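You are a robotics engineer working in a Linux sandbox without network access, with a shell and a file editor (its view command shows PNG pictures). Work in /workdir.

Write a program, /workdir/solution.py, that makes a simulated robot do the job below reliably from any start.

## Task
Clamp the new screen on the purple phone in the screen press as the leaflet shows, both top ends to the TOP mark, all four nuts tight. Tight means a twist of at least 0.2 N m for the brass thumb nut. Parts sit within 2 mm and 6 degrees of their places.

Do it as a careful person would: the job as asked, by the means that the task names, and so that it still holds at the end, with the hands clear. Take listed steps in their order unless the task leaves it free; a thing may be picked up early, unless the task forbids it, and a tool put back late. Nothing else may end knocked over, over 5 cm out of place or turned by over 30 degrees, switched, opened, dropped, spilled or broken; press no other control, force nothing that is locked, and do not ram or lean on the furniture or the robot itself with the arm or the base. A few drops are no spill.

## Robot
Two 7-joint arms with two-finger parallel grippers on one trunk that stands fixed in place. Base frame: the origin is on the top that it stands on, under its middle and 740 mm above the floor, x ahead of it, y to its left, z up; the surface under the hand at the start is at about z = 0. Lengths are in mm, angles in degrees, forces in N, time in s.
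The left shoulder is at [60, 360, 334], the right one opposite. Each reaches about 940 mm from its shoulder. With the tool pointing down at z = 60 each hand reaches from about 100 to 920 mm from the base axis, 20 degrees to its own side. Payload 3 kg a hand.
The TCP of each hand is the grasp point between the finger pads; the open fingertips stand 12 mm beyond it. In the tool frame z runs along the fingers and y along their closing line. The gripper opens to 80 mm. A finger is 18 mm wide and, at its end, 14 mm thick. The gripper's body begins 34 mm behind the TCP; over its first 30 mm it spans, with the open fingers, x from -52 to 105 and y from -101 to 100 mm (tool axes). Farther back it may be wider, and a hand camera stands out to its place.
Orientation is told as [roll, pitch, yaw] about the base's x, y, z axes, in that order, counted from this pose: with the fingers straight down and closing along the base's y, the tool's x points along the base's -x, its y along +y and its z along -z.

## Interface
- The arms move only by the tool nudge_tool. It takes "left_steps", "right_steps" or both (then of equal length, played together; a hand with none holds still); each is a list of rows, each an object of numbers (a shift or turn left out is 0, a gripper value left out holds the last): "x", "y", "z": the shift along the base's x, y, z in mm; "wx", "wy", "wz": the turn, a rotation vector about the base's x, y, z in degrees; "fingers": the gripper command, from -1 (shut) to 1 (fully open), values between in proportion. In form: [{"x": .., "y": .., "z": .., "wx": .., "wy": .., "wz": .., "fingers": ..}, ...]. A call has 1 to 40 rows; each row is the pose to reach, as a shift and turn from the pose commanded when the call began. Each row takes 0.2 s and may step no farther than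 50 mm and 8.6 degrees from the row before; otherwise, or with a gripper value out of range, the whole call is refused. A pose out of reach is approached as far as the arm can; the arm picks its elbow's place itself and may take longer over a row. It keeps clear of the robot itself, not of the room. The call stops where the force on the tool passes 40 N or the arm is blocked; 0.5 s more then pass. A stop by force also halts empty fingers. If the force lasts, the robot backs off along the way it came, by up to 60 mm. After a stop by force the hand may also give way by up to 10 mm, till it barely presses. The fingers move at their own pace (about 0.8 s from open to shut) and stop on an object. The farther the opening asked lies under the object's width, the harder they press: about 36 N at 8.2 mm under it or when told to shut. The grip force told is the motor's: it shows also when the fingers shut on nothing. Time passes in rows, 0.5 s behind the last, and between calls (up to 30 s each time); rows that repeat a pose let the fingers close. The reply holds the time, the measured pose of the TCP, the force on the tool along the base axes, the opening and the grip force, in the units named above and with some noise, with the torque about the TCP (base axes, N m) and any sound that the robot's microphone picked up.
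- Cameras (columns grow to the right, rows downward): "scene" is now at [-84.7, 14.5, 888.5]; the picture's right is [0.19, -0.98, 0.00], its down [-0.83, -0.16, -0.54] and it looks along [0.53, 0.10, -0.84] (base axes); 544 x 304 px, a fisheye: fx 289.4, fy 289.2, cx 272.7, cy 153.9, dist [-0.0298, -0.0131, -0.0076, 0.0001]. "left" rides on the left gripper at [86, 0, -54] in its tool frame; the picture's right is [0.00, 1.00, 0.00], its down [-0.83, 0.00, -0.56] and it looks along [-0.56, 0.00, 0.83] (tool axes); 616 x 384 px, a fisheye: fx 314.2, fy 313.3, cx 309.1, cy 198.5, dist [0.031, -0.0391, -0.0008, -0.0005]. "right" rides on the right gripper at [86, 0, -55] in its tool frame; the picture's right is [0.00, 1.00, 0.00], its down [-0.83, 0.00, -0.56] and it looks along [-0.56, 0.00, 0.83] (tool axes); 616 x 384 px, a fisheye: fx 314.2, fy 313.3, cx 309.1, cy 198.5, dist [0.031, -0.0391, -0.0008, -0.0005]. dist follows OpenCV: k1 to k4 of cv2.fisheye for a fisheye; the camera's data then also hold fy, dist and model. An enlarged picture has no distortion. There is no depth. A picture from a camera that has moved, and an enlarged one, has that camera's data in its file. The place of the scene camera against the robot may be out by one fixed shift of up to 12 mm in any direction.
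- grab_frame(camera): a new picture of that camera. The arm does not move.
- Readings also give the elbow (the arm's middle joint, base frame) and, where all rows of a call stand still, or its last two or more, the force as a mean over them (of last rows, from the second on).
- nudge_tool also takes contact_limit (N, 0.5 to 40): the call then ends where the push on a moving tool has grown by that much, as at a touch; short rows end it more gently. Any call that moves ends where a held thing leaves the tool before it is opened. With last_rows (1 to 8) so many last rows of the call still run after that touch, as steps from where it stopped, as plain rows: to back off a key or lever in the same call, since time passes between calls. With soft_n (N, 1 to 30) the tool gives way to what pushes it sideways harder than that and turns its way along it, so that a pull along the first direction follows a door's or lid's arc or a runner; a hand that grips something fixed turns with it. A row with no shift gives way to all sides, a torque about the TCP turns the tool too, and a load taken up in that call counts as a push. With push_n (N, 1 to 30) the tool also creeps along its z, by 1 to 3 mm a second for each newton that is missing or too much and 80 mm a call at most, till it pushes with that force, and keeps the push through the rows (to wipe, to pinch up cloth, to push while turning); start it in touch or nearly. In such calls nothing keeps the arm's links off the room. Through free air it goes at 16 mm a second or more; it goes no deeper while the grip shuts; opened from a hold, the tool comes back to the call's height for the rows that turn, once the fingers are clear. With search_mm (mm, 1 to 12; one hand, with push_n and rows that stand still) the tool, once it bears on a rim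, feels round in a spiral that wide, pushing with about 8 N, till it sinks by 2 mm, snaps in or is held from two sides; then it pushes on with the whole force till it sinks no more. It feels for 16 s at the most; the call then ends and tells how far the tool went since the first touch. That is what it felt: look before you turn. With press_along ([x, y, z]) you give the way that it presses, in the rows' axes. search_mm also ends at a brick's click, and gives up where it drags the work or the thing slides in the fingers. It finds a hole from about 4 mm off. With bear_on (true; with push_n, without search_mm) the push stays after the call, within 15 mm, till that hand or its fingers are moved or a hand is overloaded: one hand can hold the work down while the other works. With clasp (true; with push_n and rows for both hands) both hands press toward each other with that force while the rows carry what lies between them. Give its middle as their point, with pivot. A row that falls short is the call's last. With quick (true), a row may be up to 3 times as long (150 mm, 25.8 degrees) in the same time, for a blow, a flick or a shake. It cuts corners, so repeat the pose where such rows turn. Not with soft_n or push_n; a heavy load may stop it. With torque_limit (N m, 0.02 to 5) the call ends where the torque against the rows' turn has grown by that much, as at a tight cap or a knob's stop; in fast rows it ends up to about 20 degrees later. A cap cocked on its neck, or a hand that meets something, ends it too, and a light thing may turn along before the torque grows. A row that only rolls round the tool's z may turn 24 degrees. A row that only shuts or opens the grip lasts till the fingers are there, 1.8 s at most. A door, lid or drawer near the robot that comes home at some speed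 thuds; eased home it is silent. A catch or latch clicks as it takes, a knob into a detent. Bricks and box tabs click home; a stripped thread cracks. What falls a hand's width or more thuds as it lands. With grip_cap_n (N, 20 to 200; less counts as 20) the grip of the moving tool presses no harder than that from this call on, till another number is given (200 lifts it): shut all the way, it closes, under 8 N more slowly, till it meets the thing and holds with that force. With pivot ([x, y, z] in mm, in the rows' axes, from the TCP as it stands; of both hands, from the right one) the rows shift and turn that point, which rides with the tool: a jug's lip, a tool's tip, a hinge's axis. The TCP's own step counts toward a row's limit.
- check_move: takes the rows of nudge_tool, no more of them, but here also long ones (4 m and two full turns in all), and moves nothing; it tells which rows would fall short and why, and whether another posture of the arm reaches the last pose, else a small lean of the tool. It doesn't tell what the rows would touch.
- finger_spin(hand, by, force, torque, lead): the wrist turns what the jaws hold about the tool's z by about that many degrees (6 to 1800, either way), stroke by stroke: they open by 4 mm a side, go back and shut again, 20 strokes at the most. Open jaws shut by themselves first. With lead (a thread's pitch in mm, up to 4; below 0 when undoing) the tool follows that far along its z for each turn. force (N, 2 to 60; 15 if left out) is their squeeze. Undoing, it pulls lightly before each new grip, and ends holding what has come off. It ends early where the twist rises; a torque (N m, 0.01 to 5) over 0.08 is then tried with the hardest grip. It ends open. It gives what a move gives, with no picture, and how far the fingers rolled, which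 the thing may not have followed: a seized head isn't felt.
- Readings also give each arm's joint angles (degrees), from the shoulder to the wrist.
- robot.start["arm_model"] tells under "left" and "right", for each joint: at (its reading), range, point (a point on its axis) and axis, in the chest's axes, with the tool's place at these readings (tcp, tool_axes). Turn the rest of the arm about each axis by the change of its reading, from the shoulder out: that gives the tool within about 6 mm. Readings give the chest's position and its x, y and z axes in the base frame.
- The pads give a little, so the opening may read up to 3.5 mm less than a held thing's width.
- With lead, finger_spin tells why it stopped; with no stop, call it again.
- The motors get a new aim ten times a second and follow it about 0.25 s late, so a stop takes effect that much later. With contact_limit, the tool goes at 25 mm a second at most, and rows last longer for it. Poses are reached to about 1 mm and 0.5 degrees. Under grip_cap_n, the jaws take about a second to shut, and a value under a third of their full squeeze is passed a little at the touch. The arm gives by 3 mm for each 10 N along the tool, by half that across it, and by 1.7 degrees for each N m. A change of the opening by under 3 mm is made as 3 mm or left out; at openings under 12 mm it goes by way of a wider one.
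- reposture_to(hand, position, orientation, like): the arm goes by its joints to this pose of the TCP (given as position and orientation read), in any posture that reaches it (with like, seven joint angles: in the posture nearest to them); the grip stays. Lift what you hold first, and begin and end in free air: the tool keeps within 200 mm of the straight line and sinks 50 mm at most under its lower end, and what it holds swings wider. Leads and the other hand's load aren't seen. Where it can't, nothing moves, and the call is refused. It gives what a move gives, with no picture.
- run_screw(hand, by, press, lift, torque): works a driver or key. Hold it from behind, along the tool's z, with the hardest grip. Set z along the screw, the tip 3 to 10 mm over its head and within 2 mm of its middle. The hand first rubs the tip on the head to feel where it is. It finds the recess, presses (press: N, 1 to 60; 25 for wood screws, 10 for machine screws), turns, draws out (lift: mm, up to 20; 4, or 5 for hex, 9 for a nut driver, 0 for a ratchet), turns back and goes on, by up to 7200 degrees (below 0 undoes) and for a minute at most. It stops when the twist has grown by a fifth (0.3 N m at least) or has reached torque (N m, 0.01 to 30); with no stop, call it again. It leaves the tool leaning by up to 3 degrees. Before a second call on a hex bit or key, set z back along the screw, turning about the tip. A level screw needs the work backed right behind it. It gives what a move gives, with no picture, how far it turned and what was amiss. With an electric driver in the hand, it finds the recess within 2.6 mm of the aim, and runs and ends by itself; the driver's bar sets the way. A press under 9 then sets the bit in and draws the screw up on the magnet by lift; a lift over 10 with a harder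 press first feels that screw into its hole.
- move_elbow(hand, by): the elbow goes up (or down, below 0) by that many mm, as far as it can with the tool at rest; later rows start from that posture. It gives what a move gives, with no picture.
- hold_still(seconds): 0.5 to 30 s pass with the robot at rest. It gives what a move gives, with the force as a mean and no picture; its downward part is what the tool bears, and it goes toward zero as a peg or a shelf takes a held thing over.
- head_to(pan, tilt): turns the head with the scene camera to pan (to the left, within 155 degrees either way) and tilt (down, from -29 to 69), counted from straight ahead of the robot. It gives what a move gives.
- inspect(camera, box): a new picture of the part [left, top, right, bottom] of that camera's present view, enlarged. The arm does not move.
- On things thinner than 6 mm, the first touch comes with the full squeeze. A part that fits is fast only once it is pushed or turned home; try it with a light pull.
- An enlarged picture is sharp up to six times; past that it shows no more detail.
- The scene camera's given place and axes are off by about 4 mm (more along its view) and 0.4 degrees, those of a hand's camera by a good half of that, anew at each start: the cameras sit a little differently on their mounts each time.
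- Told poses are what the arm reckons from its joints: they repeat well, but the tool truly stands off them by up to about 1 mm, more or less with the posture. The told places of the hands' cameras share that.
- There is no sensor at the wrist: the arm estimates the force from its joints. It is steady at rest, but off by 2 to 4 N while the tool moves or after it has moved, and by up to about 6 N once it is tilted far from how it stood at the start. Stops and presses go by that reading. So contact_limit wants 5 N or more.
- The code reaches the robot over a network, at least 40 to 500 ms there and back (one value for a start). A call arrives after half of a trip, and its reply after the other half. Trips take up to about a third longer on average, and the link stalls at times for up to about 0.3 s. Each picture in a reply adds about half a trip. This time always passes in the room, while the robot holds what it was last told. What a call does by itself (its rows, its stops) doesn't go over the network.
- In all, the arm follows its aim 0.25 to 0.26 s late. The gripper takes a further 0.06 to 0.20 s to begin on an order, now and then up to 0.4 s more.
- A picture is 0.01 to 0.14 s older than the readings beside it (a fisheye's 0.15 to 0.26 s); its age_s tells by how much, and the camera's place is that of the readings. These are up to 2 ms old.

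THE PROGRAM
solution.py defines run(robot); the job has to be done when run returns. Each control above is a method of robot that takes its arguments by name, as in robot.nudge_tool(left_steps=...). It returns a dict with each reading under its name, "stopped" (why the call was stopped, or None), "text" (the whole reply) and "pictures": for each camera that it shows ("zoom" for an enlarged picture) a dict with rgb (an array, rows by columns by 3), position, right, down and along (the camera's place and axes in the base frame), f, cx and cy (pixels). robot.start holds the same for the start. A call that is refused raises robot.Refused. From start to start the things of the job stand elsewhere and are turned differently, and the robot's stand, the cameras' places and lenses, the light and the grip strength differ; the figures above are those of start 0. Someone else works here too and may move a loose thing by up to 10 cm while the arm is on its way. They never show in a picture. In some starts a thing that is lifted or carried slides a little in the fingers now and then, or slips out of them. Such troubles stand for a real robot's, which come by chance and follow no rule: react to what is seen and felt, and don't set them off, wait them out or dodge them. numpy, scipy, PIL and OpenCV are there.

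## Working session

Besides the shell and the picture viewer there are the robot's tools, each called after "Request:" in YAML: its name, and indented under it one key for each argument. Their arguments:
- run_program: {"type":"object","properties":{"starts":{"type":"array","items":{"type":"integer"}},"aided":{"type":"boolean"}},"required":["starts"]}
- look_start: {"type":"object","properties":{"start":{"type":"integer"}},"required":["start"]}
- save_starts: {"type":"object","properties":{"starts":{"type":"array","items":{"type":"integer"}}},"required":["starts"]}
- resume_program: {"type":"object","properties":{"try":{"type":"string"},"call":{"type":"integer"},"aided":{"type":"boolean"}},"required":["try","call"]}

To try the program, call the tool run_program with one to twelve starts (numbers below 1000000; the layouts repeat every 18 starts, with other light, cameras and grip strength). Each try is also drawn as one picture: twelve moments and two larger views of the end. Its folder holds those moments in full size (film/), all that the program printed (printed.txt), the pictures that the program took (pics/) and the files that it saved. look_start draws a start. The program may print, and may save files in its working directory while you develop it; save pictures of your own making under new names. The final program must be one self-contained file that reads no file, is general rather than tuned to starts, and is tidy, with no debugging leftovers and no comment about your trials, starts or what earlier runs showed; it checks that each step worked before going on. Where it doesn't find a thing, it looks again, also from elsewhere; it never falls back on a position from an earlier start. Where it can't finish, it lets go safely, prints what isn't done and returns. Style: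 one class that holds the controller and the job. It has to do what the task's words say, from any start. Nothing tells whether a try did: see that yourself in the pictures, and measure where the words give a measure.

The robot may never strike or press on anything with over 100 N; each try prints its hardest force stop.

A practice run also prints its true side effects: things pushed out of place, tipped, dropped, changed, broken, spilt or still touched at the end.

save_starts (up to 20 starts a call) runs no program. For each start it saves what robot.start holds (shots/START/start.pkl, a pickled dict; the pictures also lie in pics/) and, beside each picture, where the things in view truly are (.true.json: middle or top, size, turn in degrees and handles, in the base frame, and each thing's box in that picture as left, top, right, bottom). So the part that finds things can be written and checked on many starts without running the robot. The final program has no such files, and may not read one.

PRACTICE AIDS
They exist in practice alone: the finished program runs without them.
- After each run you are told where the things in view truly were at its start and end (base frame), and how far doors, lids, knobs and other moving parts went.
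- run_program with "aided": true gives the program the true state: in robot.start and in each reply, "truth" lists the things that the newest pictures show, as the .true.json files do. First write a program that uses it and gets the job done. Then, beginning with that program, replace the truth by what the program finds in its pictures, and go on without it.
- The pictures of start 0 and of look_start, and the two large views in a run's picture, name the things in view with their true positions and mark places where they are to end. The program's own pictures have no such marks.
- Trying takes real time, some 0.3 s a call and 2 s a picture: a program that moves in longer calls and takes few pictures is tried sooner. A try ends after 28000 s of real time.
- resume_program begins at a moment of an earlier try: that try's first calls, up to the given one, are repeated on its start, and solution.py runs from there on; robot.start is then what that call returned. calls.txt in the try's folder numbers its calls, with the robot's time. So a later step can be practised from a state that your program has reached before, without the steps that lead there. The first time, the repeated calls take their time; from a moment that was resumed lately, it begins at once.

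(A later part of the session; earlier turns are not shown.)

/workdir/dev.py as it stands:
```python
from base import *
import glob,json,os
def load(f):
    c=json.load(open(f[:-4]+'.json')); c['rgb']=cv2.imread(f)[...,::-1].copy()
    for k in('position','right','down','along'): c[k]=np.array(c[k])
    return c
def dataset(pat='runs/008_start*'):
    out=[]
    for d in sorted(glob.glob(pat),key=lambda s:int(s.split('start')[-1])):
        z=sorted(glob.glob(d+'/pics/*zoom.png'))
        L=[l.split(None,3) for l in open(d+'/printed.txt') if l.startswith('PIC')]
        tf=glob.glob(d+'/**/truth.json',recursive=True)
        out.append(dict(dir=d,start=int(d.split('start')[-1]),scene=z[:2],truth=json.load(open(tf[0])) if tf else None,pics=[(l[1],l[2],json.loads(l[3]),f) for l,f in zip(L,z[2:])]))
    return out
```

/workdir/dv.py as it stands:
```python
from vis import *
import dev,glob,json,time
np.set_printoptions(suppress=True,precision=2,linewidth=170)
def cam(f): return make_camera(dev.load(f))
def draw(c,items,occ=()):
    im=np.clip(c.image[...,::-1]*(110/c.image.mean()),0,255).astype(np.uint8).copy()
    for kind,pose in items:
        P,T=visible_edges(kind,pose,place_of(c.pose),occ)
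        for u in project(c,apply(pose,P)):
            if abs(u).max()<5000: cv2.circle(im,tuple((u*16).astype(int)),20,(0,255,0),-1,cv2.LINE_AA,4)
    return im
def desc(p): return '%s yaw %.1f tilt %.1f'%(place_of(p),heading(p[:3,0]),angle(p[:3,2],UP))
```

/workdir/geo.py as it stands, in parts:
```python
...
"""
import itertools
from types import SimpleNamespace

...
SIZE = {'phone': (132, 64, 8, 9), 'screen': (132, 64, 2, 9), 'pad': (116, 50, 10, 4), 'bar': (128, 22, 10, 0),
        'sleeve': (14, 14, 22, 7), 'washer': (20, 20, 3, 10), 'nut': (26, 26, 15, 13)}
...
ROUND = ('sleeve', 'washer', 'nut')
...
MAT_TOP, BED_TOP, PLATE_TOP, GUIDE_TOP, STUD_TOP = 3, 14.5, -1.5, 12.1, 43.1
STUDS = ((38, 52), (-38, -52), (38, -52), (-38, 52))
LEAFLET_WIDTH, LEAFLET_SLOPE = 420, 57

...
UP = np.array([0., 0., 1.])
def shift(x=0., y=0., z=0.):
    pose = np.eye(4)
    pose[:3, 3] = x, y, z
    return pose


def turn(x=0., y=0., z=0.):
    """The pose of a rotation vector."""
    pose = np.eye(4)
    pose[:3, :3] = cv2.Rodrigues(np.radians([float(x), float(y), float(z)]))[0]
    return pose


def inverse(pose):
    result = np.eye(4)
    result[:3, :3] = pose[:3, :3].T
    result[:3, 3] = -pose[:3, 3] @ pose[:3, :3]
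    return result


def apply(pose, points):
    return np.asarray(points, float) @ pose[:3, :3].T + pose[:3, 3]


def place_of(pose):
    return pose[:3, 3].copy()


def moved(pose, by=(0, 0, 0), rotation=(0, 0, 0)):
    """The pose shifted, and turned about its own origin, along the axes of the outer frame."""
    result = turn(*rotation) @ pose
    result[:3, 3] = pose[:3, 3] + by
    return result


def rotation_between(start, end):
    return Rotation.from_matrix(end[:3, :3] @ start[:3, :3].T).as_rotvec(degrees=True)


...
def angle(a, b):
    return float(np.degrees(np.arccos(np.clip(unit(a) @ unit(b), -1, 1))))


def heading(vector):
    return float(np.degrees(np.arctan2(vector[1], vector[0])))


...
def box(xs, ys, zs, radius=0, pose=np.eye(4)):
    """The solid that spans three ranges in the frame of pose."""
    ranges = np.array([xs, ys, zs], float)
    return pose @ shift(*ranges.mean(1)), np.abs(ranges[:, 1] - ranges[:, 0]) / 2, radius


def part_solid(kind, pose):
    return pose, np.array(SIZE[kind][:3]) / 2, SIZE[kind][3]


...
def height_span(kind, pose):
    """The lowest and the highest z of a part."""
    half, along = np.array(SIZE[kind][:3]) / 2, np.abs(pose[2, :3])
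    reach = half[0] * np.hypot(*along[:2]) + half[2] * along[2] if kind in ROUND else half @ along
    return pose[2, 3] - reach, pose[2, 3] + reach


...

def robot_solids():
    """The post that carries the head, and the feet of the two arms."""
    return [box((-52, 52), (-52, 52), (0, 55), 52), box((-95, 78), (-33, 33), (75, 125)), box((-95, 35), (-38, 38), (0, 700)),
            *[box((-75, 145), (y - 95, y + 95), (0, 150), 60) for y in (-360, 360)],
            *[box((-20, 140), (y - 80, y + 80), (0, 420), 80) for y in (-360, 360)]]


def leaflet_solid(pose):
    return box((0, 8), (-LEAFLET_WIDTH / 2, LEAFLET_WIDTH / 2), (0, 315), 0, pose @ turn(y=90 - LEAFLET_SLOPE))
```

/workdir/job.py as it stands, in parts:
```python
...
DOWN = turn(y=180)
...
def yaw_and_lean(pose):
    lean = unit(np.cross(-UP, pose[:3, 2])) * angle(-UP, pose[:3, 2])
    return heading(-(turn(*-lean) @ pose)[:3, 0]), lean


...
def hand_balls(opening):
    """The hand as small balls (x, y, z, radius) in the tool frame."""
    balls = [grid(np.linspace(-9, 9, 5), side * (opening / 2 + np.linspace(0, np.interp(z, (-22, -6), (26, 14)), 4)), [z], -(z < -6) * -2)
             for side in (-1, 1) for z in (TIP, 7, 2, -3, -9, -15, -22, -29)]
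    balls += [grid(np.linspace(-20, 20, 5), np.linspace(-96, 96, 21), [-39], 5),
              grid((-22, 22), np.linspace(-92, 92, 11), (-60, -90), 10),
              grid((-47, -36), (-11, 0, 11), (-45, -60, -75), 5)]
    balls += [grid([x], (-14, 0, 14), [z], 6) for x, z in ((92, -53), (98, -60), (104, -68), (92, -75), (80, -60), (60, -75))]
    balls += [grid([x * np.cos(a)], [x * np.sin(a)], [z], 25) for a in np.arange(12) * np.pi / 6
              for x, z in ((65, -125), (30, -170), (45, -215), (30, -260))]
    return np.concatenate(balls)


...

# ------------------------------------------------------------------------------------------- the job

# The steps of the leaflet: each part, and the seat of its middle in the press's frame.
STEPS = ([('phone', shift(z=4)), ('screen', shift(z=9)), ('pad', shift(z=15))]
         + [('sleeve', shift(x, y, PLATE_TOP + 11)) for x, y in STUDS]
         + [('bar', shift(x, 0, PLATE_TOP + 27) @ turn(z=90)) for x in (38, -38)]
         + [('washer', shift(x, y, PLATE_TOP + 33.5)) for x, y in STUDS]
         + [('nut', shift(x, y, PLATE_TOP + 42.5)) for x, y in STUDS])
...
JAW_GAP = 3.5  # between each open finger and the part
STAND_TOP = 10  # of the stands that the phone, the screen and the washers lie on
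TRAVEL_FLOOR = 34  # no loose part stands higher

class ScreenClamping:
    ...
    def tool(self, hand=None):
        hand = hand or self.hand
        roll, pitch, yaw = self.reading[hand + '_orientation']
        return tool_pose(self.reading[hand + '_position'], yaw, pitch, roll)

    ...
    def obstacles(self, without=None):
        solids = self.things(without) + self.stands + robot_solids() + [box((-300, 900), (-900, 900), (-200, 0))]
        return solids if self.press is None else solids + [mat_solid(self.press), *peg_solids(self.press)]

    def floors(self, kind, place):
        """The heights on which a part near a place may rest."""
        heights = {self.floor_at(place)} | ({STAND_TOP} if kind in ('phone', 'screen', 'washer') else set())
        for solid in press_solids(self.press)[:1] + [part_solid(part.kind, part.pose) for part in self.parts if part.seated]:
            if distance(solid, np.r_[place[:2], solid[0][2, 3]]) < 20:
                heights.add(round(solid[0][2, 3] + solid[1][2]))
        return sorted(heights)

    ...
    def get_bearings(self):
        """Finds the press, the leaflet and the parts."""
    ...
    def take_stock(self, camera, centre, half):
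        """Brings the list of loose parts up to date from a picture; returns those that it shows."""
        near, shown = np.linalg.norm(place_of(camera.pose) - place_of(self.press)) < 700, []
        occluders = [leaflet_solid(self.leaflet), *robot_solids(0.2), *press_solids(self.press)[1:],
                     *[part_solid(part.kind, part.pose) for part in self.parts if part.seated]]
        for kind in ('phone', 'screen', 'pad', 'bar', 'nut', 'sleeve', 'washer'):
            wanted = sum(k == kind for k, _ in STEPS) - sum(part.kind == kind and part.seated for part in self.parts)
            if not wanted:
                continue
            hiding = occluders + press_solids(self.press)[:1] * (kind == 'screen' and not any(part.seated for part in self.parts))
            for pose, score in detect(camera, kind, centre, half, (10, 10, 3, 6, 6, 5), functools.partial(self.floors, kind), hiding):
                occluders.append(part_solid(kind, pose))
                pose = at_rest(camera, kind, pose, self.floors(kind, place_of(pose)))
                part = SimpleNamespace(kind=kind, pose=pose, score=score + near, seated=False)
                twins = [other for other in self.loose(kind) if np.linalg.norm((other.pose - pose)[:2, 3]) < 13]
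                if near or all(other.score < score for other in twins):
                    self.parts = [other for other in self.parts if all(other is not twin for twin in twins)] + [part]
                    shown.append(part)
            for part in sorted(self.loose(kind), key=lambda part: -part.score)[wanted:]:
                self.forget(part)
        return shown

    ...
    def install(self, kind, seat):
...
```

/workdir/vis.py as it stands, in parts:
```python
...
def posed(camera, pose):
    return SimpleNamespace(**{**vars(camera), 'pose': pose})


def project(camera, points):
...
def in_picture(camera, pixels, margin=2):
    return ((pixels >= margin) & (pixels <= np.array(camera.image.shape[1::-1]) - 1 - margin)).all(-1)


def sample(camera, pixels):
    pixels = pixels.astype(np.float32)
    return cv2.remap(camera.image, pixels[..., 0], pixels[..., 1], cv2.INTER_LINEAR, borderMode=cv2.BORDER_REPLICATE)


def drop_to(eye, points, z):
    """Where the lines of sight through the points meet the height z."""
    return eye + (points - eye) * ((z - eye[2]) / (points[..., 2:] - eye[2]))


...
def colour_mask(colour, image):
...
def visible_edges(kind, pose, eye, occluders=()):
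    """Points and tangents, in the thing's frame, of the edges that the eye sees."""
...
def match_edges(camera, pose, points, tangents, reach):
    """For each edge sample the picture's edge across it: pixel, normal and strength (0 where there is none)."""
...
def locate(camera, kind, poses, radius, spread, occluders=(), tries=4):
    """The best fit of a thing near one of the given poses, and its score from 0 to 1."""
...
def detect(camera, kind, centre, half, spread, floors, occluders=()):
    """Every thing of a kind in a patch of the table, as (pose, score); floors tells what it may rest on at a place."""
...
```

```bash
cd /workdir && python - <<'E'
s=open('geo.py').read()
s=s.replace("import itertools\n","import functools\nimport itertools\n")
a=s.index('def robot_solids'); b=s.index('def leaflet_solid')
s=s[:a]+'''def mat_solid(press):
    return box((-335, 335), (-100, 178), (-BED_TOP, MAT_TOP - BED_TOP), 5, press)


def peg_solids(press):
    return [box((x - 3, x + 3), (y - 3, y + 3), (-BED_TOP, PEG_TOP - BED_TOP), 3, press) for x, y in PEGS]


'''+s[b:]+'''

def levelled(pose):
    return shift(*pose[:3, 3]) @ turn(z=heading(pose[:3, 0]))


# The foot and the bracket of the post that carries the head, and the feet of the arms; then what stands on them.
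ROBOT_FEET = [box((-52, 52), (-52, 52), (0, 55), 52), box((-95, 78), (-33, 33), (75, 125)),
              *[box((-95, 150), (y - 110, y + 110), (0, 50), 50) for y in (-360, 360)]]
ROBOT_UPRIGHTS = [box((-95, 35), (-38, 38), (0, 700)), *[box((-20, 140), (y - 80, y + 80), (0, 420), 80) for y in (-360, 360)]]
'''
s=s.replace("LEAFLET_WIDTH, LEAFLET_SLOPE","PEGS, PEG_TOP = [(x, 122) for x in (-90, -30, 30, 90)] + [(x, 107) for x in (145, 197, 249, 301)], 12\nLEAFLET_WIDTH, LEAFLET_SLOPE",1)
open('geo.py','w').write(s)
s=open('vis.py').read()
s+='''

def at_rest(camera, kind, pose, floors):
    """A fitted pose put in order: upper side up where both are alike, and flat on its floor where it nearly is."""
    if pose[2, 2] < 0 and kind != 'nut':
        pose = pose @ turn(x=180)
    if kind in ROUND:
        tilt = angle(pose[:3, 2], UP)
        pose = shift(*pose[:3, 3]) @ turn(z=heading(pose[:3, 2]) * (tilt > 4)) @ turn(y=tilt)
    if angle(pose[:3, 2], UP) < (4 if kind in ROUND else 1.5):
        heights = np.array(floors) + SIZE[kind][2] / 2
        z = heights[np.abs(heights - pose[2, 3]).argmin()]
        if abs(z - pose[2, 3]) < 2.5:
            pose = moved(levelled(pose), drop_to(place_of(camera.pose), place_of(pose), z) - place_of(pose))
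    if kind in ('phone', 'screen') and green_share(camera, pose @ turn(z=180)) > green_share(camera, pose):
        pose = pose @ turn(z=180)
    return pose


def patch_colours(camera, pose, xs, ys, z):
    """The colours of a level rectangle in the frame of pose, as far as it is in the picture."""
    pixels = project(camera, apply(pose, list(itertools.product(np.arange(*xs, 0.5), np.arange(*ys, 0.5), [z]))))
    return sample(camera, pixels[None])[0][in_picture(camera, pixels)]


def green_share(camera, pose):
    """The phone has its green board, and the screen its green label, at the top end."""
    colours = patch_colours(camera, pose, (25, 58), (-22, 22), 1)
    return colour_mask('green', colours).sum() / max(len(colours), 1)


def lettering(camera, press):
    """How much dark print the press's plate has where the TOP mark belongs."""
    light = patch_colours(camera, press, (74, 92), (-6, 6), PLATE_TOP).mean(1)
    return 1 - np.percentile(light, 5) / np.median(light) if len(light) else 0


def hand_eye(cameras, presses):
    """The error of a hand camera's mount, and the press's pose, from its fits in pictures from several sides."""
    start = levelled(presses[0])
    start[:3, 3] = *np.mean([press[:2, 3] for press in presses], 0), BED_TOP
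    # The unknowns: the mount's error, the press's shift and turn, and the arm's own small error at each picture.
    spread = np.r_[3, 3, 3, .25, .25, .25, 20, 20, 5, np.tile([.15, .15, .15, .03, .03, .03], len(cameras))]

    def unpack(x):
        error = shift(*x[:3]) @ turn(*x[3:6])
        views = [posed(camera, moved(camera.pose @ error, e[:3], e[3:])) for camera, e in zip(cameras, x[9:].reshape(-1, 6))]
        return error, moved(start, (*x[6:8], 0), UP * x[8]), views

    def residuals(x):
        _, press, views = unpack(x)
        misses = np.concatenate([((project(view, apply(press, points)) - pixels) * normals).sum(1) * strength
                                 for view, (points, pixels, normals, strength) in zip(views, matches)]) / tolerance
        return np.r_[np.sign(misses) * np.sqrt(np.log1p(misses ** 2)), x / spread]

    x, views = np.zeros(len(spread)), cameras
    for tolerance in (10, 2, 0.7, 0.5):
        matches = []
        for view, press in zip(views, presses):
            points, tangents = visible_edges('press', press, place_of(view.pose))
            matches.append((points, *match_edges(view, press, points, tangents, max(2.5, min(2 * tolerance, 4)))))
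        x = least_squares(residuals, x, max_nfev=25).x
        error, press, views = unpack(x)
        presses = [press] * len(views)
    return error, press
'''
open('vis.py','w').write(s)
s=open('job.py').read()
s=s.replace("self.stands + robot_solids() +","self.stands + ROBOT_FEET + ROBOT_UPRIGHTS +").replace("*robot_solids(0.2)","*ROBOT_FEET")
s=s.replace("TRAVEL_FLOOR = 34","TABLE = (290, 0), (350, 560)  # the middle and the half sizes of the area that is searched\nTRAVEL_FLOOR = 34")
s=s.replace('''# ------------------------------------------------------------------------------------------- the job
''','''def crowding(gap):
    """What a narrow gap adds to the cost of a plan."""
    return np.interp(gap, (0, 1.4, 3, 8), (4, 1, 0.3, 0))


# ------------------------------------------------------------------------------------------- the job
''')
s=s.replace("[z], -(z < -6) * -2)","[z], 2 * (z < -6))")
open('job.py','w').write(s)
E
cat > build.py <<'E'
import sys
def body(f): return ''.join(l for l in open(f) if not l.startswith(('from geo import','from vis import')))
s=open('geo.py').read().rstrip()+'\n\n\n'+body('vis.py').rstrip()+'\n\n\n'+body('job.py')
for f in sys.argv[1:]: s+='\n\n'+open(f).read()
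open('solution.py','w').write(s)
compile(s,'solution.py','exec'); print(len(s.splitlines()),'lines')
E
cat > devtail.py <<'E'
import time as _t, pickle as _pk, traceback as _tb
np.set_printoptions(suppress=True,precision=2,linewidth=200)
_LOG=open('log.txt','w')
def log(*a): print(*a,file=_LOG,flush=True)
def desc(p): return '%s yaw %.1f tilt %.1f'%(place_of(p),heading(p[:3,0]),angle(p[:3,2],UP))
def tdesc(p): y,l=yaw_and_lean(p); return '%s yaw %.1f lean %s'%(place_of(p),y,l[:2])
def err(a,b): return 'd%s r%s'%(place_of(a)-place_of(b),rotation_between(b,a))
_N={'calls':0,'pics':0}
C=ScreenClamping
def wrapm(name,before=None,after=None):
    f=getattr(C,name)
    def g(self,*a,**k):
        if before: before(self,*a,**k)
        t=_t.process_time()
        r=f(self,*a,**k)
        if after: after(self,r,_t.process_time()-t,*a,**k)
        return r
    setattr(C,name,g)
def _call(self,r,dt,control,**k):
    _N['calls']+=1; h=self.hand
    if control in('inspect','grab_frame'):
        _N['pics']+=1; log('   #%d %s %s'%(_N['calls'],control,k)); return
    if h and h+'_position' in r:
        o={a:b for a,b in k.items() if 'steps' not in a}
        log('   #%d t%.0f %s %s %s p%s o%s F%s w%.1f g%.0f el%s q7=%.0f q4=%.0f%s'%(_N['calls'],r['time'],control,h[0],o or '',r[h+'_position'],r[h+'_orientation'],r[h+'_ft_force'],r[h+'_grip_width'],r[h+'_grasp_force'],[round(v) for v in r[h+'_elbow']],r[h+'_joint angles'][6],r[h+'_joint angles'][3],' STOP '+r['stopped'] if r['stopped'] else ''))
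        extra=[l for l in r['text'].split('\n') if not l.startswith(('time','left_','right_','chest','head pan'))]
        if extra: log('      TEXT',extra)
wrapm('call',after=_call)
def _reach(self,r,dt,poses):
    _N['calls']+=1
    if not r: log('   #%d out of reach'%_N['calls'],tdesc(poses[-1]),self.robot_text)
_cm=None
def _truth(self,kind,place):
    T=[t for t in self.reading.get('truth',[]) if {'phone':'body'}.get(kind,kind) in t['name'].split()[-1]]
    if not T: return ''
    t=min(T,key=lambda t:np.linalg.norm(np.array(t['centre'])-place)); return ' TRUE %s yaw %s tilt %s'%(t['centre'],t['yaw'],t['tilt'])
wrapm('in_reach',after=_reach)
wrapm('calibrate',after=lambda s,r,dt,h:log('CAL',h,err(s.mount_error[h],np.eye(4)),desc(s.press_seen_by[h]),'%.1fs'%dt))
wrapm('take_stock',after=lambda s,r,dt,*a:log('STOCK %.1fs'%dt,*['\n     %s %s %.2f'%(p.kind,desc(p.pose),p.score)+_truth(s,p.kind,place_of(p.pose)) for p in r]))
wrapm('best_grip',after=lambda s,r,dt,p,o:log('PLAN %.1fs'%dt,p.kind,place_of(p.pose),r and '%s cost %.2f pick %s put %s'%(r.hand,r.cost,tdesc(p.pose@r.grasp),tdesc(r.target@r.grasp))))
_G={}
wrapm('sight_in_hand',before=lambda s,c:_G.update(g=s.grasp),after=lambda s,r,dt,c:log('INHAND',s.held.kind,err(DOWN@inverse(s.grasp),DOWN@inverse(_G['g'])),'now',desc(DOWN@inverse(s.grasp))))
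wrapm('sight_press',after=lambda s,r,dt,c:log('PRESS',err(r,s.press_seen_by[s.hand])))
wrapm('settle',after=lambda s,r,dt,g:log('SETTLED',err(s.tool(),g)))
wrapm('feel_down',after=lambda s,r,dt,g,*a,**k:log('FELT',err(s.tool(),g)))
_fit=fit
def fit(cams,kind,pose,reach,spread,occ=()):
    r=_fit(cams,kind,pose,reach,spread,occ)
    import sys
    who=sys._getframe(1).f_code.co_name
    if who!='locate': log('  fit',who,kind,'%.2f'%r[1],err(r[0],pose))
    return r
def _save(self,tag):
    st={k:v for k,v in vars(self).items() if k not in('robot','reading')}
    st['lens']={n:SimpleNamespace(**{**vars(c),'image':np.zeros(c.image.shape[:2]+(0,))}) for n,c in self.lens.items()}
    _pk.dump(st,open('state_%d.pkl'%_N['calls'],'wb')); log('=====',tag,'call',_N['calls'])
wrapm('install',before=lambda s,k,seat:_save(s,k+' %s'%seat[:2,3]))
class _Robot:
    def __init__(s,r): s._r=r; s.start=r.start; s.Refused=r.Refused
    def __getattr__(s,n):
        f=getattr(s._r,n)
        if n!='check_move': return f
        def g(**k):
            r=f(**k); C.robot_text=r['text'][:250]; return r
        return g
RESUME=None
def job(j): j.run()
def run(robot):
    robot=_Robot(robot); t0=_t.time()
    try:
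        if RESUME:
            j=C.__new__(C); vars(j).update(_pk.loads(RESUME)); j.robot,j.reading=robot,dict(robot.start)
        else: j=C(robot)
        job(j)
    except Exception:
        log(_tb.format_exc()); print(_tb.format_exc()[-400:])
    print('calls',_N,'cpu %.0f real %.0f'%(_t.process_time(),_t.time()-t0))
E
cat > exp.py <<'E'
del STEPS[3:]
E
python build.py devtail.py exp.py
cat > t8.py <<'E'
from dv import *
for d in dev.dataset():
    for h in('right','left'):
        ps=[p for p in d['pics'] if p[0]=='press' and p[1]==h]
        cams=[cam(p[3]) for p in ps]; t=time.time()
        R=[locate(c,'press',[shift(*ps[0][2])@shift(z=z)@turn(z=-90+a) for a in(-2,0,2) for z in(-5,0,5)],25,(10,10,10,2,2,3)) for c in cams]
        e,press=hand_eye(cams,[r[0] for r in R])
        print(d['start'],h,np.array([r[1] for r in R]),place_of(e),rotation_between(np.eye(4),e),desc(press),np.array([(lettering(c,r[0]),lettering(c,r[0]@turn(z=180))) for c,r in zip(cams,R)]).ravel(),'%.1fs'%(time.time()-t))
E
python t8.py
```

```text
1164 lines
0 right [0.85 0.85 0.84] [-0.79 -0.34 -1.87] [ 0.02 -0.01  0.02] [313.17 -15.03  14.5 ] yaw -90.2 tilt 0.0 [0.27 0.05 0.47 0.03 0.48 0.03] 0.5s
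0 left [0.82 0.77] [ 0.87  0.21 -0.45] [-0.    0.05  0.02] [311.65 -14.23  14.5 ] yaw -90.1 tilt 0.0 [0.2  0.05 0.22 0.04] 0.5s
1 right [0.88 0.85 0.85] [-1.4   0.02  3.28] [ 0.31 -0.11 -0.05] [262.89 -65.25  14.5 ] yaw -89.9 tilt 0.0 [0.3  0.05 0.52 0.03 0.54 0.03] 0.5s
1 left [0.84 0.84] [-1.69 -1.21 -0.31] [ 0.03 -0.16 -0.1 ] [263.41 -66.06  14.5 ] yaw -89.7 tilt 0.0 [0.25 0.06 0.27 0.05] 0.4s
2 right [0.85 0.86 0.87] [ 1.59 -0.44 -0.4 ] [ 0.06 -0.15 -0.12] [262.35  35.34  14.5 ] yaw -90.1 tilt 0.0 [0.35 0.05 0.46 0.03 0.56 0.03] 0.4s
2 left [0.92 0.87] [ 0.18  1.48 -1.82] [ 0.18 -0.16 -0.12] [261.09  33.67  14.5 ] yaw -90.0 tilt 0.0 [0.33 0.04 0.38 0.04] 0.3s
5 right [0.87 0.85 0.86] [-1.15  0.33  1.57] [ 0.14 -0.09 -0.05] [262.64  35.65  14.5 ] yaw -90.4 tilt 0.0 [0.35 0.04 0.46 0.03 0.55 0.03] 0.5s
5 left [0.91 0.88] [-0.92 -1.48 -1.74] [-0.05 -0.05 -0.03] [262.67  35.56  14.5 ] yaw -90.2 tilt 0.0 [0.34 0.03 0.38 0.06] 0.5s
10 right [0.84 0.84 0.85] [-1.18  0.69 -0.97] [0.12 0.05 0.05] [313.95 -15.51  14.5 ] yaw -90.0 tilt 0.0 [0.29 0.06 0.48 0.03 0.46 0.03] 0.6s
10 left [0.86 0.82] [-1.46 -0.75  7.85] [ 0.04 -0.06 -0.01] [313.1  -13.88  14.5 ] yaw -90.1 tilt 0.0 [0.25 0.06 0.27 0.03] 0.4s
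11 right [0.87 0.83 0.84] [ 2.58  3.58 -0.91] [ 0.02  0.06 -0.01] [262.92  34.99  14.5 ] yaw -89.8 tilt 0.0 [0.31 0.05 0.46 0.03 0.51 0.02] 0.6s
11 left [0.9  0.86] [2.91 0.82 1.88] [0.08 0.2  0.08] [264.26  35.07  14.5 ] yaw -89.9 tilt 0.0 [0.35 0.05 0.39 0.07] 0.3s
13 right [0.88 0.89 0.86] [-0.22 -0.74  4.17] [0.18 0.14 0.1 ] [313.29 -15.07  14.5 ] yaw -90.4 tilt 0.0 [0.35 0.06 0.54 0.03 0.56 0.03] 0.4s
13 left [0.91 0.86] [-0.72  0.92 -1.1 ] [-0.03  0.06  0.03] [314.31 -14.73  14.5 ] yaw -89.9 tilt 0.0 [0.27 0.04 0.31 0.03] 0.3s
14 right [0.85 0.84 0.86] [1.06 0.62 1.17] [ 0.07 -0.12 -0.11] [263.01  35.24  14.5 ] yaw -90.0 tilt 0.0 [0.31 0.05 0.43 0.03 0.44 0.03] 0.5s
14 left [0.85 0.79] [-0.68  0.52 -6.93] [-0.08  0.22  0.15] [263.35  34.87  14.5 ] yaw -90.0 tilt 0.0 [0.19 0.03 0.21 0.04] 0.4s
15 right [0.89 0.88 0.88] [ 0.62 -0.43 -1.4 ] [ 0.25 -0.13 -0.09] [311.75 -15.12  14.5 ] yaw -90.3 tilt 0.0 [0.34 0.05 0.53 0.03 0.57 0.04] 0.4s
15 left [0.9  0.89] [-2.21  0.95  2.82] [0.15 0.11 0.1 ] [312.16 -15.79  14.5 ] yaw -90.0 tilt 0.0 [0.35 0.06 0.42 0.04] 0.3s
16 right [0.86 0.84 0.86] [ 0.17 -0.33 -0.74] [ 0.03 -0.14 -0.08] [312.63  35.19  14.5 ] yaw -90.3 tilt 0.0 [0.32 0.05 0.47 0.03 0.49 0.02] 0.5s
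16 left [0.84 0.82] [-0.76 -0.97 -0.84] [0.2  0.18 0.12] [311.57  35.12  14.5 ] yaw -90.1 tilt 0.0 [0.23 0.04 0.25 0.11] 0.4s
```

Request:
run_program:
  starts: [10,9]
  aided: true

```text
start 10: the program ran to its end; ended at 25 s after 21 calls; force stops 0; side effects: none; picture: runs/009_start10/film.png
truly, at the start (base frame, mm): purple phone body middle [273.0, 220.0, 14.0], turned -88.0 degrees; replacement screen middle [358.0, 220.0, 11.0], turned -92.0 degrees; yellow pressure pad middle [485.0, 257.0, 8.0], turned 158.0 degrees; red clamp bar middle [303.0, -165.0, 8.0], turned -90.0 degrees; red clamp bar middle [303.0, -220.0, 8.0], turned -88.0 degrees; white stop sleeve middle [474.0, 13.0, 14.0], turned 114.0 degrees; thick washer middle [268.0, -280.0, 12.0], turned -90.0 degrees; white stop sleeve middle [434.0, 156.0, 14.0], turned -15.0 degrees; thick washer middle [268.0, -325.0, 12.0], turned -90.0 degrees; white stop sleeve middle [403.0, -128.0, 14.0], turned -113.0 degrees; thick washer middle [328.0, -280.0, 12.0], turned -90.0 degrees; white stop sleeve middle [412.0, 22.0, 14.0], turned -80.0 degrees; thick washer middle [328.0, -325.0, 12.0], turned -90.0 degrees; brass thumb nut middle [472.0, 68.0, 11.0], turned -31.0 degrees; brass thumb nut middle [443.0, -215.0, 11.0], turned 134.0 degrees; brass thumb nut middle [213.0, -314.0, 9.0], turned -137.0 degrees
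truly, at the end (base frame, mm): purple phone body middle [273.0, 220.0, 14.0], turned -88.0 degrees; replacement screen middle [358.0, 220.0, 11.0], turned -92.0 degrees; yellow pressure pad middle [485.0, 257.0, 8.0], turned 158.0 degrees; red clamp bar middle [303.0, -165.0, 8.0], turned -90.0 degrees; red clamp bar middle [303.0, -220.0, 8.0], turned -88.0 degrees; white stop sleeve middle [474.0, 13.0, 14.0], turned 114.0 degrees; thick washer middle [268.0, -280.0, 12.0], turned -90.0 degrees; white stop sleeve middle [434.0, 156.0, 14.0], turned -15.0 degrees; thick washer middle [268.0, -325.0, 12.0], turned -90.0 degrees; white stop sleeve middle [403.0, -128.0, 14.0], turned -113.0 degrees; thick washer middle [328.0, -280.0, 12.0], turned -90.0 degrees; white stop sleeve middle [412.0, 22.0, 14.0], turned -80.0 degrees; thick washer middle [328.0, -325.0, 12.0], turned -90.0 degrees; brass thumb nut middle [472.0, 68.0, 11.0], turned -31.0 degrees; brass thumb nut middle [443.0, -215.0, 11.0], turned 134.0 degrees; brass thumb nut middle [213.0, -314.0, 9.0], turned -137.0 degrees
^
  File "solution.py", line 1151, in job
    def job(j): j.run()
                ~~~~~^^
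  File "solution.py", line 1077, in run
    self.install(kind, seat)
    ~~~~~~~~~~~~^^^^^^^^^^^^
  File "solution.py", line 1099, in g
    r=f(self,*a,**k)
  File "solution.py", line 1060, in install
    plan = min(filter(None, plans), key=lambda plan: plan.cost)
ValueError: min() iterable argument is empty

calls {'calls': 21, 'pics': 7} cpu 4 real 35

start 9: the program ran to its end; ended at 27 s after 21 calls; force stops 0; side effects: none; picture: runs/009_start9/film.png
truly, at the start (base frame, mm): purple phone body middle [273.0, 170.0, 14.0], turned -88.0 degrees; replacement screen middle [358.0, 170.0, 11.0], turned -92.0 degrees; yellow pressure pad middle [475.0, 257.0, 8.0], turned -162.0 degrees; red clamp bar middle [303.0, -215.0, 8.0], turned -90.0 degrees; red clamp bar middle [232.0, -273.0, 8.0], turned -86.0 degrees; white stop sleeve middle [496.0, -156.0, 14.0], turned 95.0 degrees; thick washer middle [268.0, -330.0, 12.0], turned -90.0 degrees; white stop sleeve middle [489.0, -217.0, 14.0], turned -55.0 degrees; thick washer middle [268.0, -375.0, 12.0], turned -90.0 degrees; white stop sleeve middle [474.0, 48.0, 14.0], turned 52.0 degrees; thick washer middle [328.0, -330.0, 12.0], turned -90.0 degrees; white stop sleeve middle [396.0, 80.0, 14.0], turned 99.0 degrees; thick washer middle [328.0, -375.0, 12.0], turned -90.0 degrees; brass thumb nut middle [436.0, -118.0, 11.0], turned 133.0 degrees; brass thumb nut middle [370.0, -265.0, 11.0], turned 89.0 degrees; brass thumb nut middle [507.0, -408.0, 8.0], turned 106.0 degrees
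truly, at the end (base frame, mm): purple phone body middle [273.0, 170.0, 14.0], turned -88.0 degrees; replacement screen middle [358.0, 170.0, 11.0], turned -92.0 degrees; yellow pressure pad middle [475.0, 257.0, 8.0], turned -162.0 degrees; red clamp bar middle [303.0, -215.0, 8.0], turned -90.0 degrees; red clamp bar middle [232.0, -273.0, 8.0], turned -86.0 degrees; white stop sleeve middle [496.0, -156.0, 14.0], turned 95.0 degrees; thick washer middle [268.0, -330.0, 12.0], turned -90.0 degrees; white stop sleeve middle [489.0, -217.0, 14.0], turned -55.0 degrees; thick washer middle [268.0, -375.0, 12.0], turned -90.0 degrees; white stop sleeve middle [474.0, 48.0, 14.0], turned 52.0 degrees; thick washer middle [328.0, -330.0, 12.0], turned -90.0 degrees; white stop sleeve middle [396.0, 80.0, 14.0], turned 99.0 degrees; thick washer middle [328.0, -375.0, 12.0], turned -90.0 degrees; brass thumb nut middle [436.0, -118.0, 11.0], turned 133.0 degrees; brass thumb nut middle [370.0, -265.0, 11.0], turned 89.0 degrees; brass thumb nut middle [507.0, -408.0, 8.0], turned 106.0 degrees
^
  File "solution.py", line 1151, in job
    def job(j): j.run()
                ~~~~~^^
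  File "solution.py", line 1077, in run
    self.install(kind, seat)
    ~~~~~~~~~~~~^^^^^^^^^^^^
  File "solution.py", line 1099, in g
    r=f(self,*a,**k)
  File "solution.py", line 1060, in install
    plan = min(filter(None, plans), key=lambda plan: plan.cost)
ValueError: min() iterable argument is empty

calls {'calls': 21, 'pics': 7} cpu 4 real 37
```

```bash
cd /workdir && cut -c1-220 runs/009_start10/log.txt | head -70; wc -l geo.py vis.py job.py devtail.py
```

```text
   #2 t2 nudge_tool r  p[459.4, -360.0, 269.8] o[0.0, -0.1, 0.1] F[-0.1, 2.2, 1.0] w80.0 g0 el[23, -343, 658] q7=-3 q4=151
      TEXT ["right joints allow a turn about the tool's z of: [160.0, -250.0]"]
   #3 t4 nudge_tool r  p[380.0, -375.6, 540.0] o[0.0, -0.1, 0.1] F[1.4, 2.3, 1.4] w80.0 g0 el[-81, -336, 628] q7=-5 q4=125
      TEXT ["right joints allow a turn about the tool's z of: [220.0, -300.0]"]
   #5 t7 nudge_tool l  p[459.7, 360.5, 270.5] o[0.0, 0.0, 0.0] F[-1.5, -1.0, 1.9] w80.0 g0 el[23, 384, 658] q7=4 q4=151
      TEXT ["left joints allow a turn about the tool's z of: [250.0, -120.0]"]
   #6 t9 nudge_tool l  p[380.4, 375.0, 539.4] o[0.0, 0.0, 0.0] F[-0.1, 0.7, 0.9] w80.0 g0 el[-81, 398, 626] q7=4 q4=125
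      TEXT ["left joints allow a turn about the tool's z of: [300.0, -220.0]"]
   #8 grab_frame {'camera': 'scene'}
   #9 inspect {'camera': 'scene', 'box': [189, 71, 355, 237]}
   #10 inspect {'camera': 'scene', 'box': [116, 74, 276, 235]}
   #11 inspect {'camera': 'scene', 'box': [269, 74, 429, 235]}
   #12 t15 nudge_tool r  p[459.6, -359.8, 270.1] o[0.0, 0.2, -0.2] F[0.0, 0.9, 0.2] w80.0 g0 el[24, -343, 658] q7=-3 q4=150
      TEXT ["right joints allow a turn about the tool's z of: [160.0, -250.0]"]
   #14 t18 nudge_tool r  p[318.4, -5.4, 136.7] o[0.2, -0.1, 14.0] F[-0.2, 0.8, 1.5] w80.0 g0 el[130, -289, 645] q7=44 q4=149
      TEXT ["right joints allow a turn about the tool's z of: [70.0, -290.0]"]
   #15 inspect {'camera': 'right', 'box': [126, 0, 491, 364]}
   #17 t21 nudge_tool r  p[318.1, -4.9, 136.6] o[-0.1, -0.1, 99.0] F[0.3, -1.7, 0.4] w80.0 g0 el[133, -291, 645] q7=-40 q4=149
      TEXT ["right joints allow a turn about the tool's z of: [160.0, -210.0]"]
   #18 inspect {'camera': 'right', 'box': [127, 0, 492, 365]}
   #20 t25 nudge_tool r  p[318.2, -4.7, 137.1] o[0.1, 0.0, -176.4] F[-0.4, 1.4, 2.4] w80.0 g0 el[140, -296, 644] q7=-122 q4=149
      TEXT ["right joints allow a turn about the tool's z of: [240.0, -120.0]"]
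   #21 inspect {'camera': 'right', 'box': [127, 0, 491, 363]}
CAL right d[-1.11  0.58 -0.64] r[0.19 0.09 0.08] [313.8  -15.46  14.5 ] yaw -89.9 tilt 0.0 0.6s
  fit get_bearings leaflet 0.77 d[ 2.11  1.07 -0.44] r[-0.01  0.13  0.23]
STOCK 0.7s 
     phone [273.61 223.21   7.23] yaw -86.4 tilt 7.4 0.85 TRUE [273.0, 220.0, 14.0] yaw -88.0 tilt 0 
     screen [357.07 219.89  11.07] yaw -92.7 tilt 4.2 0.96 TRUE [358.0, 220.0, 11.0] yaw -92.0 tilt 0 
     pad [486.18 256.82   8.  ] yaw 158.1 tilt 0.0 0.91 TRUE [485.0, 257.0, 8.0] yaw 158.0 tilt 0
STOCK 0.7s 
     screen [357.14 219.67  11.05] yaw -92.7 tilt 4.2 0.97 TRUE [358.0, 220.0, 11.0] yaw -92.0 tilt 0
STOCK 0.4s
===== phone [0. 0.] call 21
PLAN 0.0s phone [273.61 223.21   7.23] None
Traceback (most recent call last):
  File "solution.py", line 1158, in run
    job(j)
    ~~~^^^
  File "solution.py", line 1151, in job
    def job(j): j.run()
                ~~~~~^^
  File "solution.py", line 1077, in run
    self.install(kind, seat)
    ~~~~~~~~~~~~^^^^^^^^^^^^
  File "solution.py", line 1099, in g
    r=f(self,*a,**k)
  File "solution.py", line 1060, in install
    plan = min(filter(None, plans), key=lambda plan: plan.cost)
ValueError: min() iterable argument is empty

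  155 geo.py
  394 vis.py
  531 job.py
   77 devtail.py
 1157 total
```

```bash
cd /workdir && python - <<'E'
s=open('vis.py').read()
s=s.replace('''def at_rest(camera, kind, pose, floors):
    """A fitted pose put in order: upper side up where both are alike, and flat on its floor where it nearly is."""
    if pose[2, 2] < 0 and kind != 'nut':
        pose = pose @ turn(x=180)
    if kind in ROUND:
        tilt = angle(pose[:3, 2], UP)
        pose = shift(*pose[:3, 3]) @ turn(z=heading(pose[:3, 2]) * (tilt > 4)) @ turn(y=tilt)
    if angle(pose[:3, 2], UP) < (4 if kind in ROUND else 1.5):
        heights = np.array(floors) + SIZE[kind][2] / 2
        z = heights[np.abs(heights - pose[2, 3]).argmin()]
        if abs(z - pose[2, 3]) < 2.5:
''','''def at_rest(camera, kind, pose, floors, sharp):
    """A fitted pose put in order: upper side up where both are alike, and flat on its floor where it may well be."""
    if pose[2, 2] < 0 and (kind != 'nut' or not sharp):
        pose = pose @ turn(x=180)
    tilt = angle(pose[:3, 2], UP)
    flat = tilt < (3 if sharp else 25)
    if kind in ROUND:
        pose = shift(*pose[:3, 3]) @ (np.eye(4) if flat else turn(z=heading(pose[:3, 2])) @ turn(y=tilt))
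    if flat:
        heights = np.array(floors) + SIZE[kind][2] / 2
        z = heights[np.abs(heights - pose[2, 3]).argmin()]
        if abs(z - pose[2, 3]) < 2.5 or not sharp:
''')
open('vis.py','w').write(s)
s=open('job.py').read()
s=s.replace("""            for pose, score in detect(camera, kind, centre, half, (10, 10, 3, 6, 6, 5), functools.partial(self.floors, kind), hiding):
                occluders.append(part_solid(kind, pose))
                pose = at_rest(camera, kind, pose, self.floors(kind, place_of(pose)))
""","""            spread = (10, 10, 3, 6, 6, 5) if near else (10, 10, 2, 1, 1, 5)
            for pose, score in detect(camera, kind, centre, half, spread, functools.partial(self.floors, kind), hiding):
                occluders.append(part_solid(kind, pose))
                pose = at_rest(camera, kind, pose, self.floors(kind, place_of(pose)), near)
                if near and kind in STANDS and abs(height_span(kind, pose)[0] - STAND_TOP) < 0.1:
                    (x, y), foot = STANDS[kind], moved(self.press, (*(pose - self.press)[:2, 3], -BED_TOP))
                    self.stands = [stand for stand in self.stands if np.linalg.norm((stand[0] - pose)[:2, 3]) > 15]
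                    self.stands.append(box((-x, x), (-y, y), (0, STAND_TOP), 0, foot))
""")
s=s.replace("STAND_TOP = 10  # of the stands that the phone, the screen and the washers lie on","STANDS, STAND_TOP = {'phone': (55, 25), 'screen': (55, 25), 'washer': (4.5, 12.5)}, 10  # what these parts are laid out on")
s=s.replace("kind in ('phone', 'screen', 'washer') else set()","kind in STANDS else set()")
open('job.py','w').write(s)
E
cat > exp.py <<'E'
def job(j):
    j.get_bearings()
    for kind,seat in STEPS[:3]: j.install(kind,seat)
E
sed -i 's/        if extra: log/        extra=[l for l in extra if "joints allow" not in l]\n        if extra: log/' devtail.py
python build.py devtail.py exp.py
```

```text
1173 lines
```

Request:
run_program:
  starts: [10,9]
  aided: true

```text
start 10: the program ran to its end; ended at 133 s after 97 calls; force stops 4, the hardest at 47 N; side effects: sp phone is still touched; sp screen is still touched; picture: runs/010_start10/film.png
truly, at the start (base frame, mm): purple phone body middle [273.0, 220.0, 14.0], turned -88.0 degrees; replacement screen middle [358.0, 220.0, 11.0], turned -92.0 degrees; yellow pressure pad middle [485.0, 257.0, 8.0], turned 158.0 degrees; red clamp bar middle [303.0, -165.0, 8.0], turned -90.0 degrees; red clamp bar middle [303.0, -220.0, 8.0], turned -88.0 degrees; white stop sleeve middle [474.0, 13.0, 14.0], turned 114.0 degrees; thick washer middle [268.0, -280.0, 12.0], turned -90.0 degrees; white stop sleeve middle [434.0, 156.0, 14.0], turned -15.0 degrees; thick washer middle [268.0, -325.0, 12.0], turned -90.0 degrees; white stop sleeve middle [403.0, -128.0, 14.0], turned -113.0 degrees; thick washer middle [328.0, -280.0, 12.0], turned -90.0 degrees; white stop sleeve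 middle [412.0, 22.0, 14.0], turned -80.0 degrees; thick washer middle [328.0, -325.0, 12.0], turned -90.0 degrees; brass thumb nut middle [472.0, 68.0, 11.0], turned -31.0 degrees; brass thumb nut middle [443.0, -215.0, 11.0], turned 134.0 degrees; brass thumb nut middle [213.0, -314.0, 9.0], turned -137.0 degrees
truly, at the end (base frame, mm): purple phone body middle [312.0, -22.0, 27.0], turned -90.0 degrees; replacement screen middle [313.0, -14.0, 35.0], turned -90.0 degrees; yellow pressure pad middle [485.0, 257.0, 8.0], turned 158.0 degrees; red clamp bar middle [303.0, -165.0, 8.0], turned -90.0 degrees; red clamp bar middle [303.0, -220.0, 8.0], turned -88.0 degrees; white stop sleeve middle [474.0, 13.0, 14.0], turned 114.0 degrees; white stop sleeve middle [434.0, 156.0, 14.0], turned -15.0 degrees; white stop sleeve middle [403.0, -128.0, 14.0], turned -113.0 degrees; thick washer middle [328.0, -280.0, 12.0], turned -90.0 degrees; white stop sleeve middle [412.0, 22.0, 14.0], turned -80.0 degrees; thick washer middle [328.0, -325.0, 12.0], turned -90.0 degrees; brass thumb nut middle [472.0, 68.0, 11.0], turned -31.0 degrees; brass thumb nut middle [443.0, -215.0, 11.0], turned 134.0 degrees; brass thumb nut middle [213.0, -314.0, 9.0], turned -137.0 degrees; brass thumb nut middle [496.0, -259.0, 11.0], turned -141.0 degrees; screen press base middle [313.0, -15.0, 31.0], turned -90.0 degrees
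3]: j.install(kind,seat)
                                ~~~~~~~~~^^^^^^^^^^^
  File "solution.py", line 1105, in g
    r=f(self,*a,**k)
  File "solution.py", line 1074, in install
    self.seat_part(seat)
    ~~~~~~~~~~~~~~^^^^^^
  File "solution.py", line 1042, in seat_part
    raise RuntimeError('the %s does not go down to its seat' % kind)
RuntimeError: the screen does not go down to its seat

calls {'calls': 97, 'pics': 16} cpu 16 real 204

start 9: the program ran to its end; ended at 42 s after 25 calls; force stops 0; side effects: none; picture: runs/010_start9/film.png
truly, at the start (base frame, mm): purple phone body middle [273.0, 170.0, 14.0], turned -88.0 degrees; replacement screen middle [358.0, 170.0, 11.0], turned -92.0 degrees; yellow pressure pad middle [475.0, 257.0, 8.0], turned -162.0 degrees; red clamp bar middle [303.0, -215.0, 8.0], turned -90.0 degrees; red clamp bar middle [232.0, -273.0, 8.0], turned -86.0 degrees; white stop sleeve middle [496.0, -156.0, 14.0], turned 95.0 degrees; thick washer middle [268.0, -330.0, 12.0], turned -90.0 degrees; white stop sleeve middle [489.0, -217.0, 14.0], turned -55.0 degrees; thick washer middle [268.0, -375.0, 12.0], turned -90.0 degrees; white stop sleeve middle [474.0, 48.0, 14.0], turned 52.0 degrees; thick washer middle [328.0, -330.0, 12.0], turned -90.0 degrees; white stop sleeve middle [396.0, 80.0, 14.0], turned 99.0 degrees; thick washer middle [328.0, -375.0, 12.0], turned -90.0 degrees; brass thumb nut middle [436.0, -118.0, 11.0], turned 133.0 degrees; brass thumb nut middle [370.0, -265.0, 11.0], turned 89.0 degrees; brass thumb nut middle [507.0, -408.0, 8.0], turned 106.0 degrees
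truly, at the end (base frame, mm): purple phone body middle [273.0, 170.0, 14.0], turned -88.0 degrees; replacement screen middle [358.0, 170.0, 11.0], turned -92.0 degrees; yellow pressure pad middle [475.0, 257.0, 8.0], turned -162.0 degrees; red clamp bar middle [303.0, -215.0, 8.0], turned -90.0 degrees; red clamp bar middle [232.0, -273.0, 8.0], turned -86.0 degrees; white stop sleeve middle [496.0, -156.0, 14.0], turned 95.0 degrees; white stop sleeve middle [489.0, -217.0, 14.0], turned -55.0 degrees; white stop sleeve middle [474.0, 48.0, 14.0], turned 52.0 degrees; white stop sleeve middle [396.0, 80.0, 14.0], turned 99.0 degrees; brass thumb nut middle [436.0, -118.0, 11.0], turned 133.0 degrees; brass thumb nut middle [370.0, -265.0, 11.0], turned 89.0 degrees; brass thumb nut middle [507.0, -408.0, 8.0], turned 106.0 degrees; brass thumb nut middle [227.0, -389.0, 11.0], turned -101.0 degrees; screen press base middle [313.0, -65.0, 31.0], turned -90.0 degrees; grey parts mat middle [358.0, -65.0, 6.0], turned -90.0 degrees; power bank leaflet middle [639.0, 331.0, 843.0], turned -90.0 degrees
: j.install(kind,seat)
                                ~~~~~~~~~^^^^^^^^^^^
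  File "solution.py", line 1105, in g
    r=f(self,*a,**k)
  File "solution.py", line 1072, in install
    self.pick(plan)
    ~~~~~~~~~^^^^^^
  File "solution.py", line 976, in pick
    part, pose = plan.part, plan.part.pose @ plan.grasp
                 ^^^^^^^^^
AttributeError: 'NoneType' object has no attribute 'part'

calls {'calls': 25, 'pics': 8} cpu 13 real 61
```

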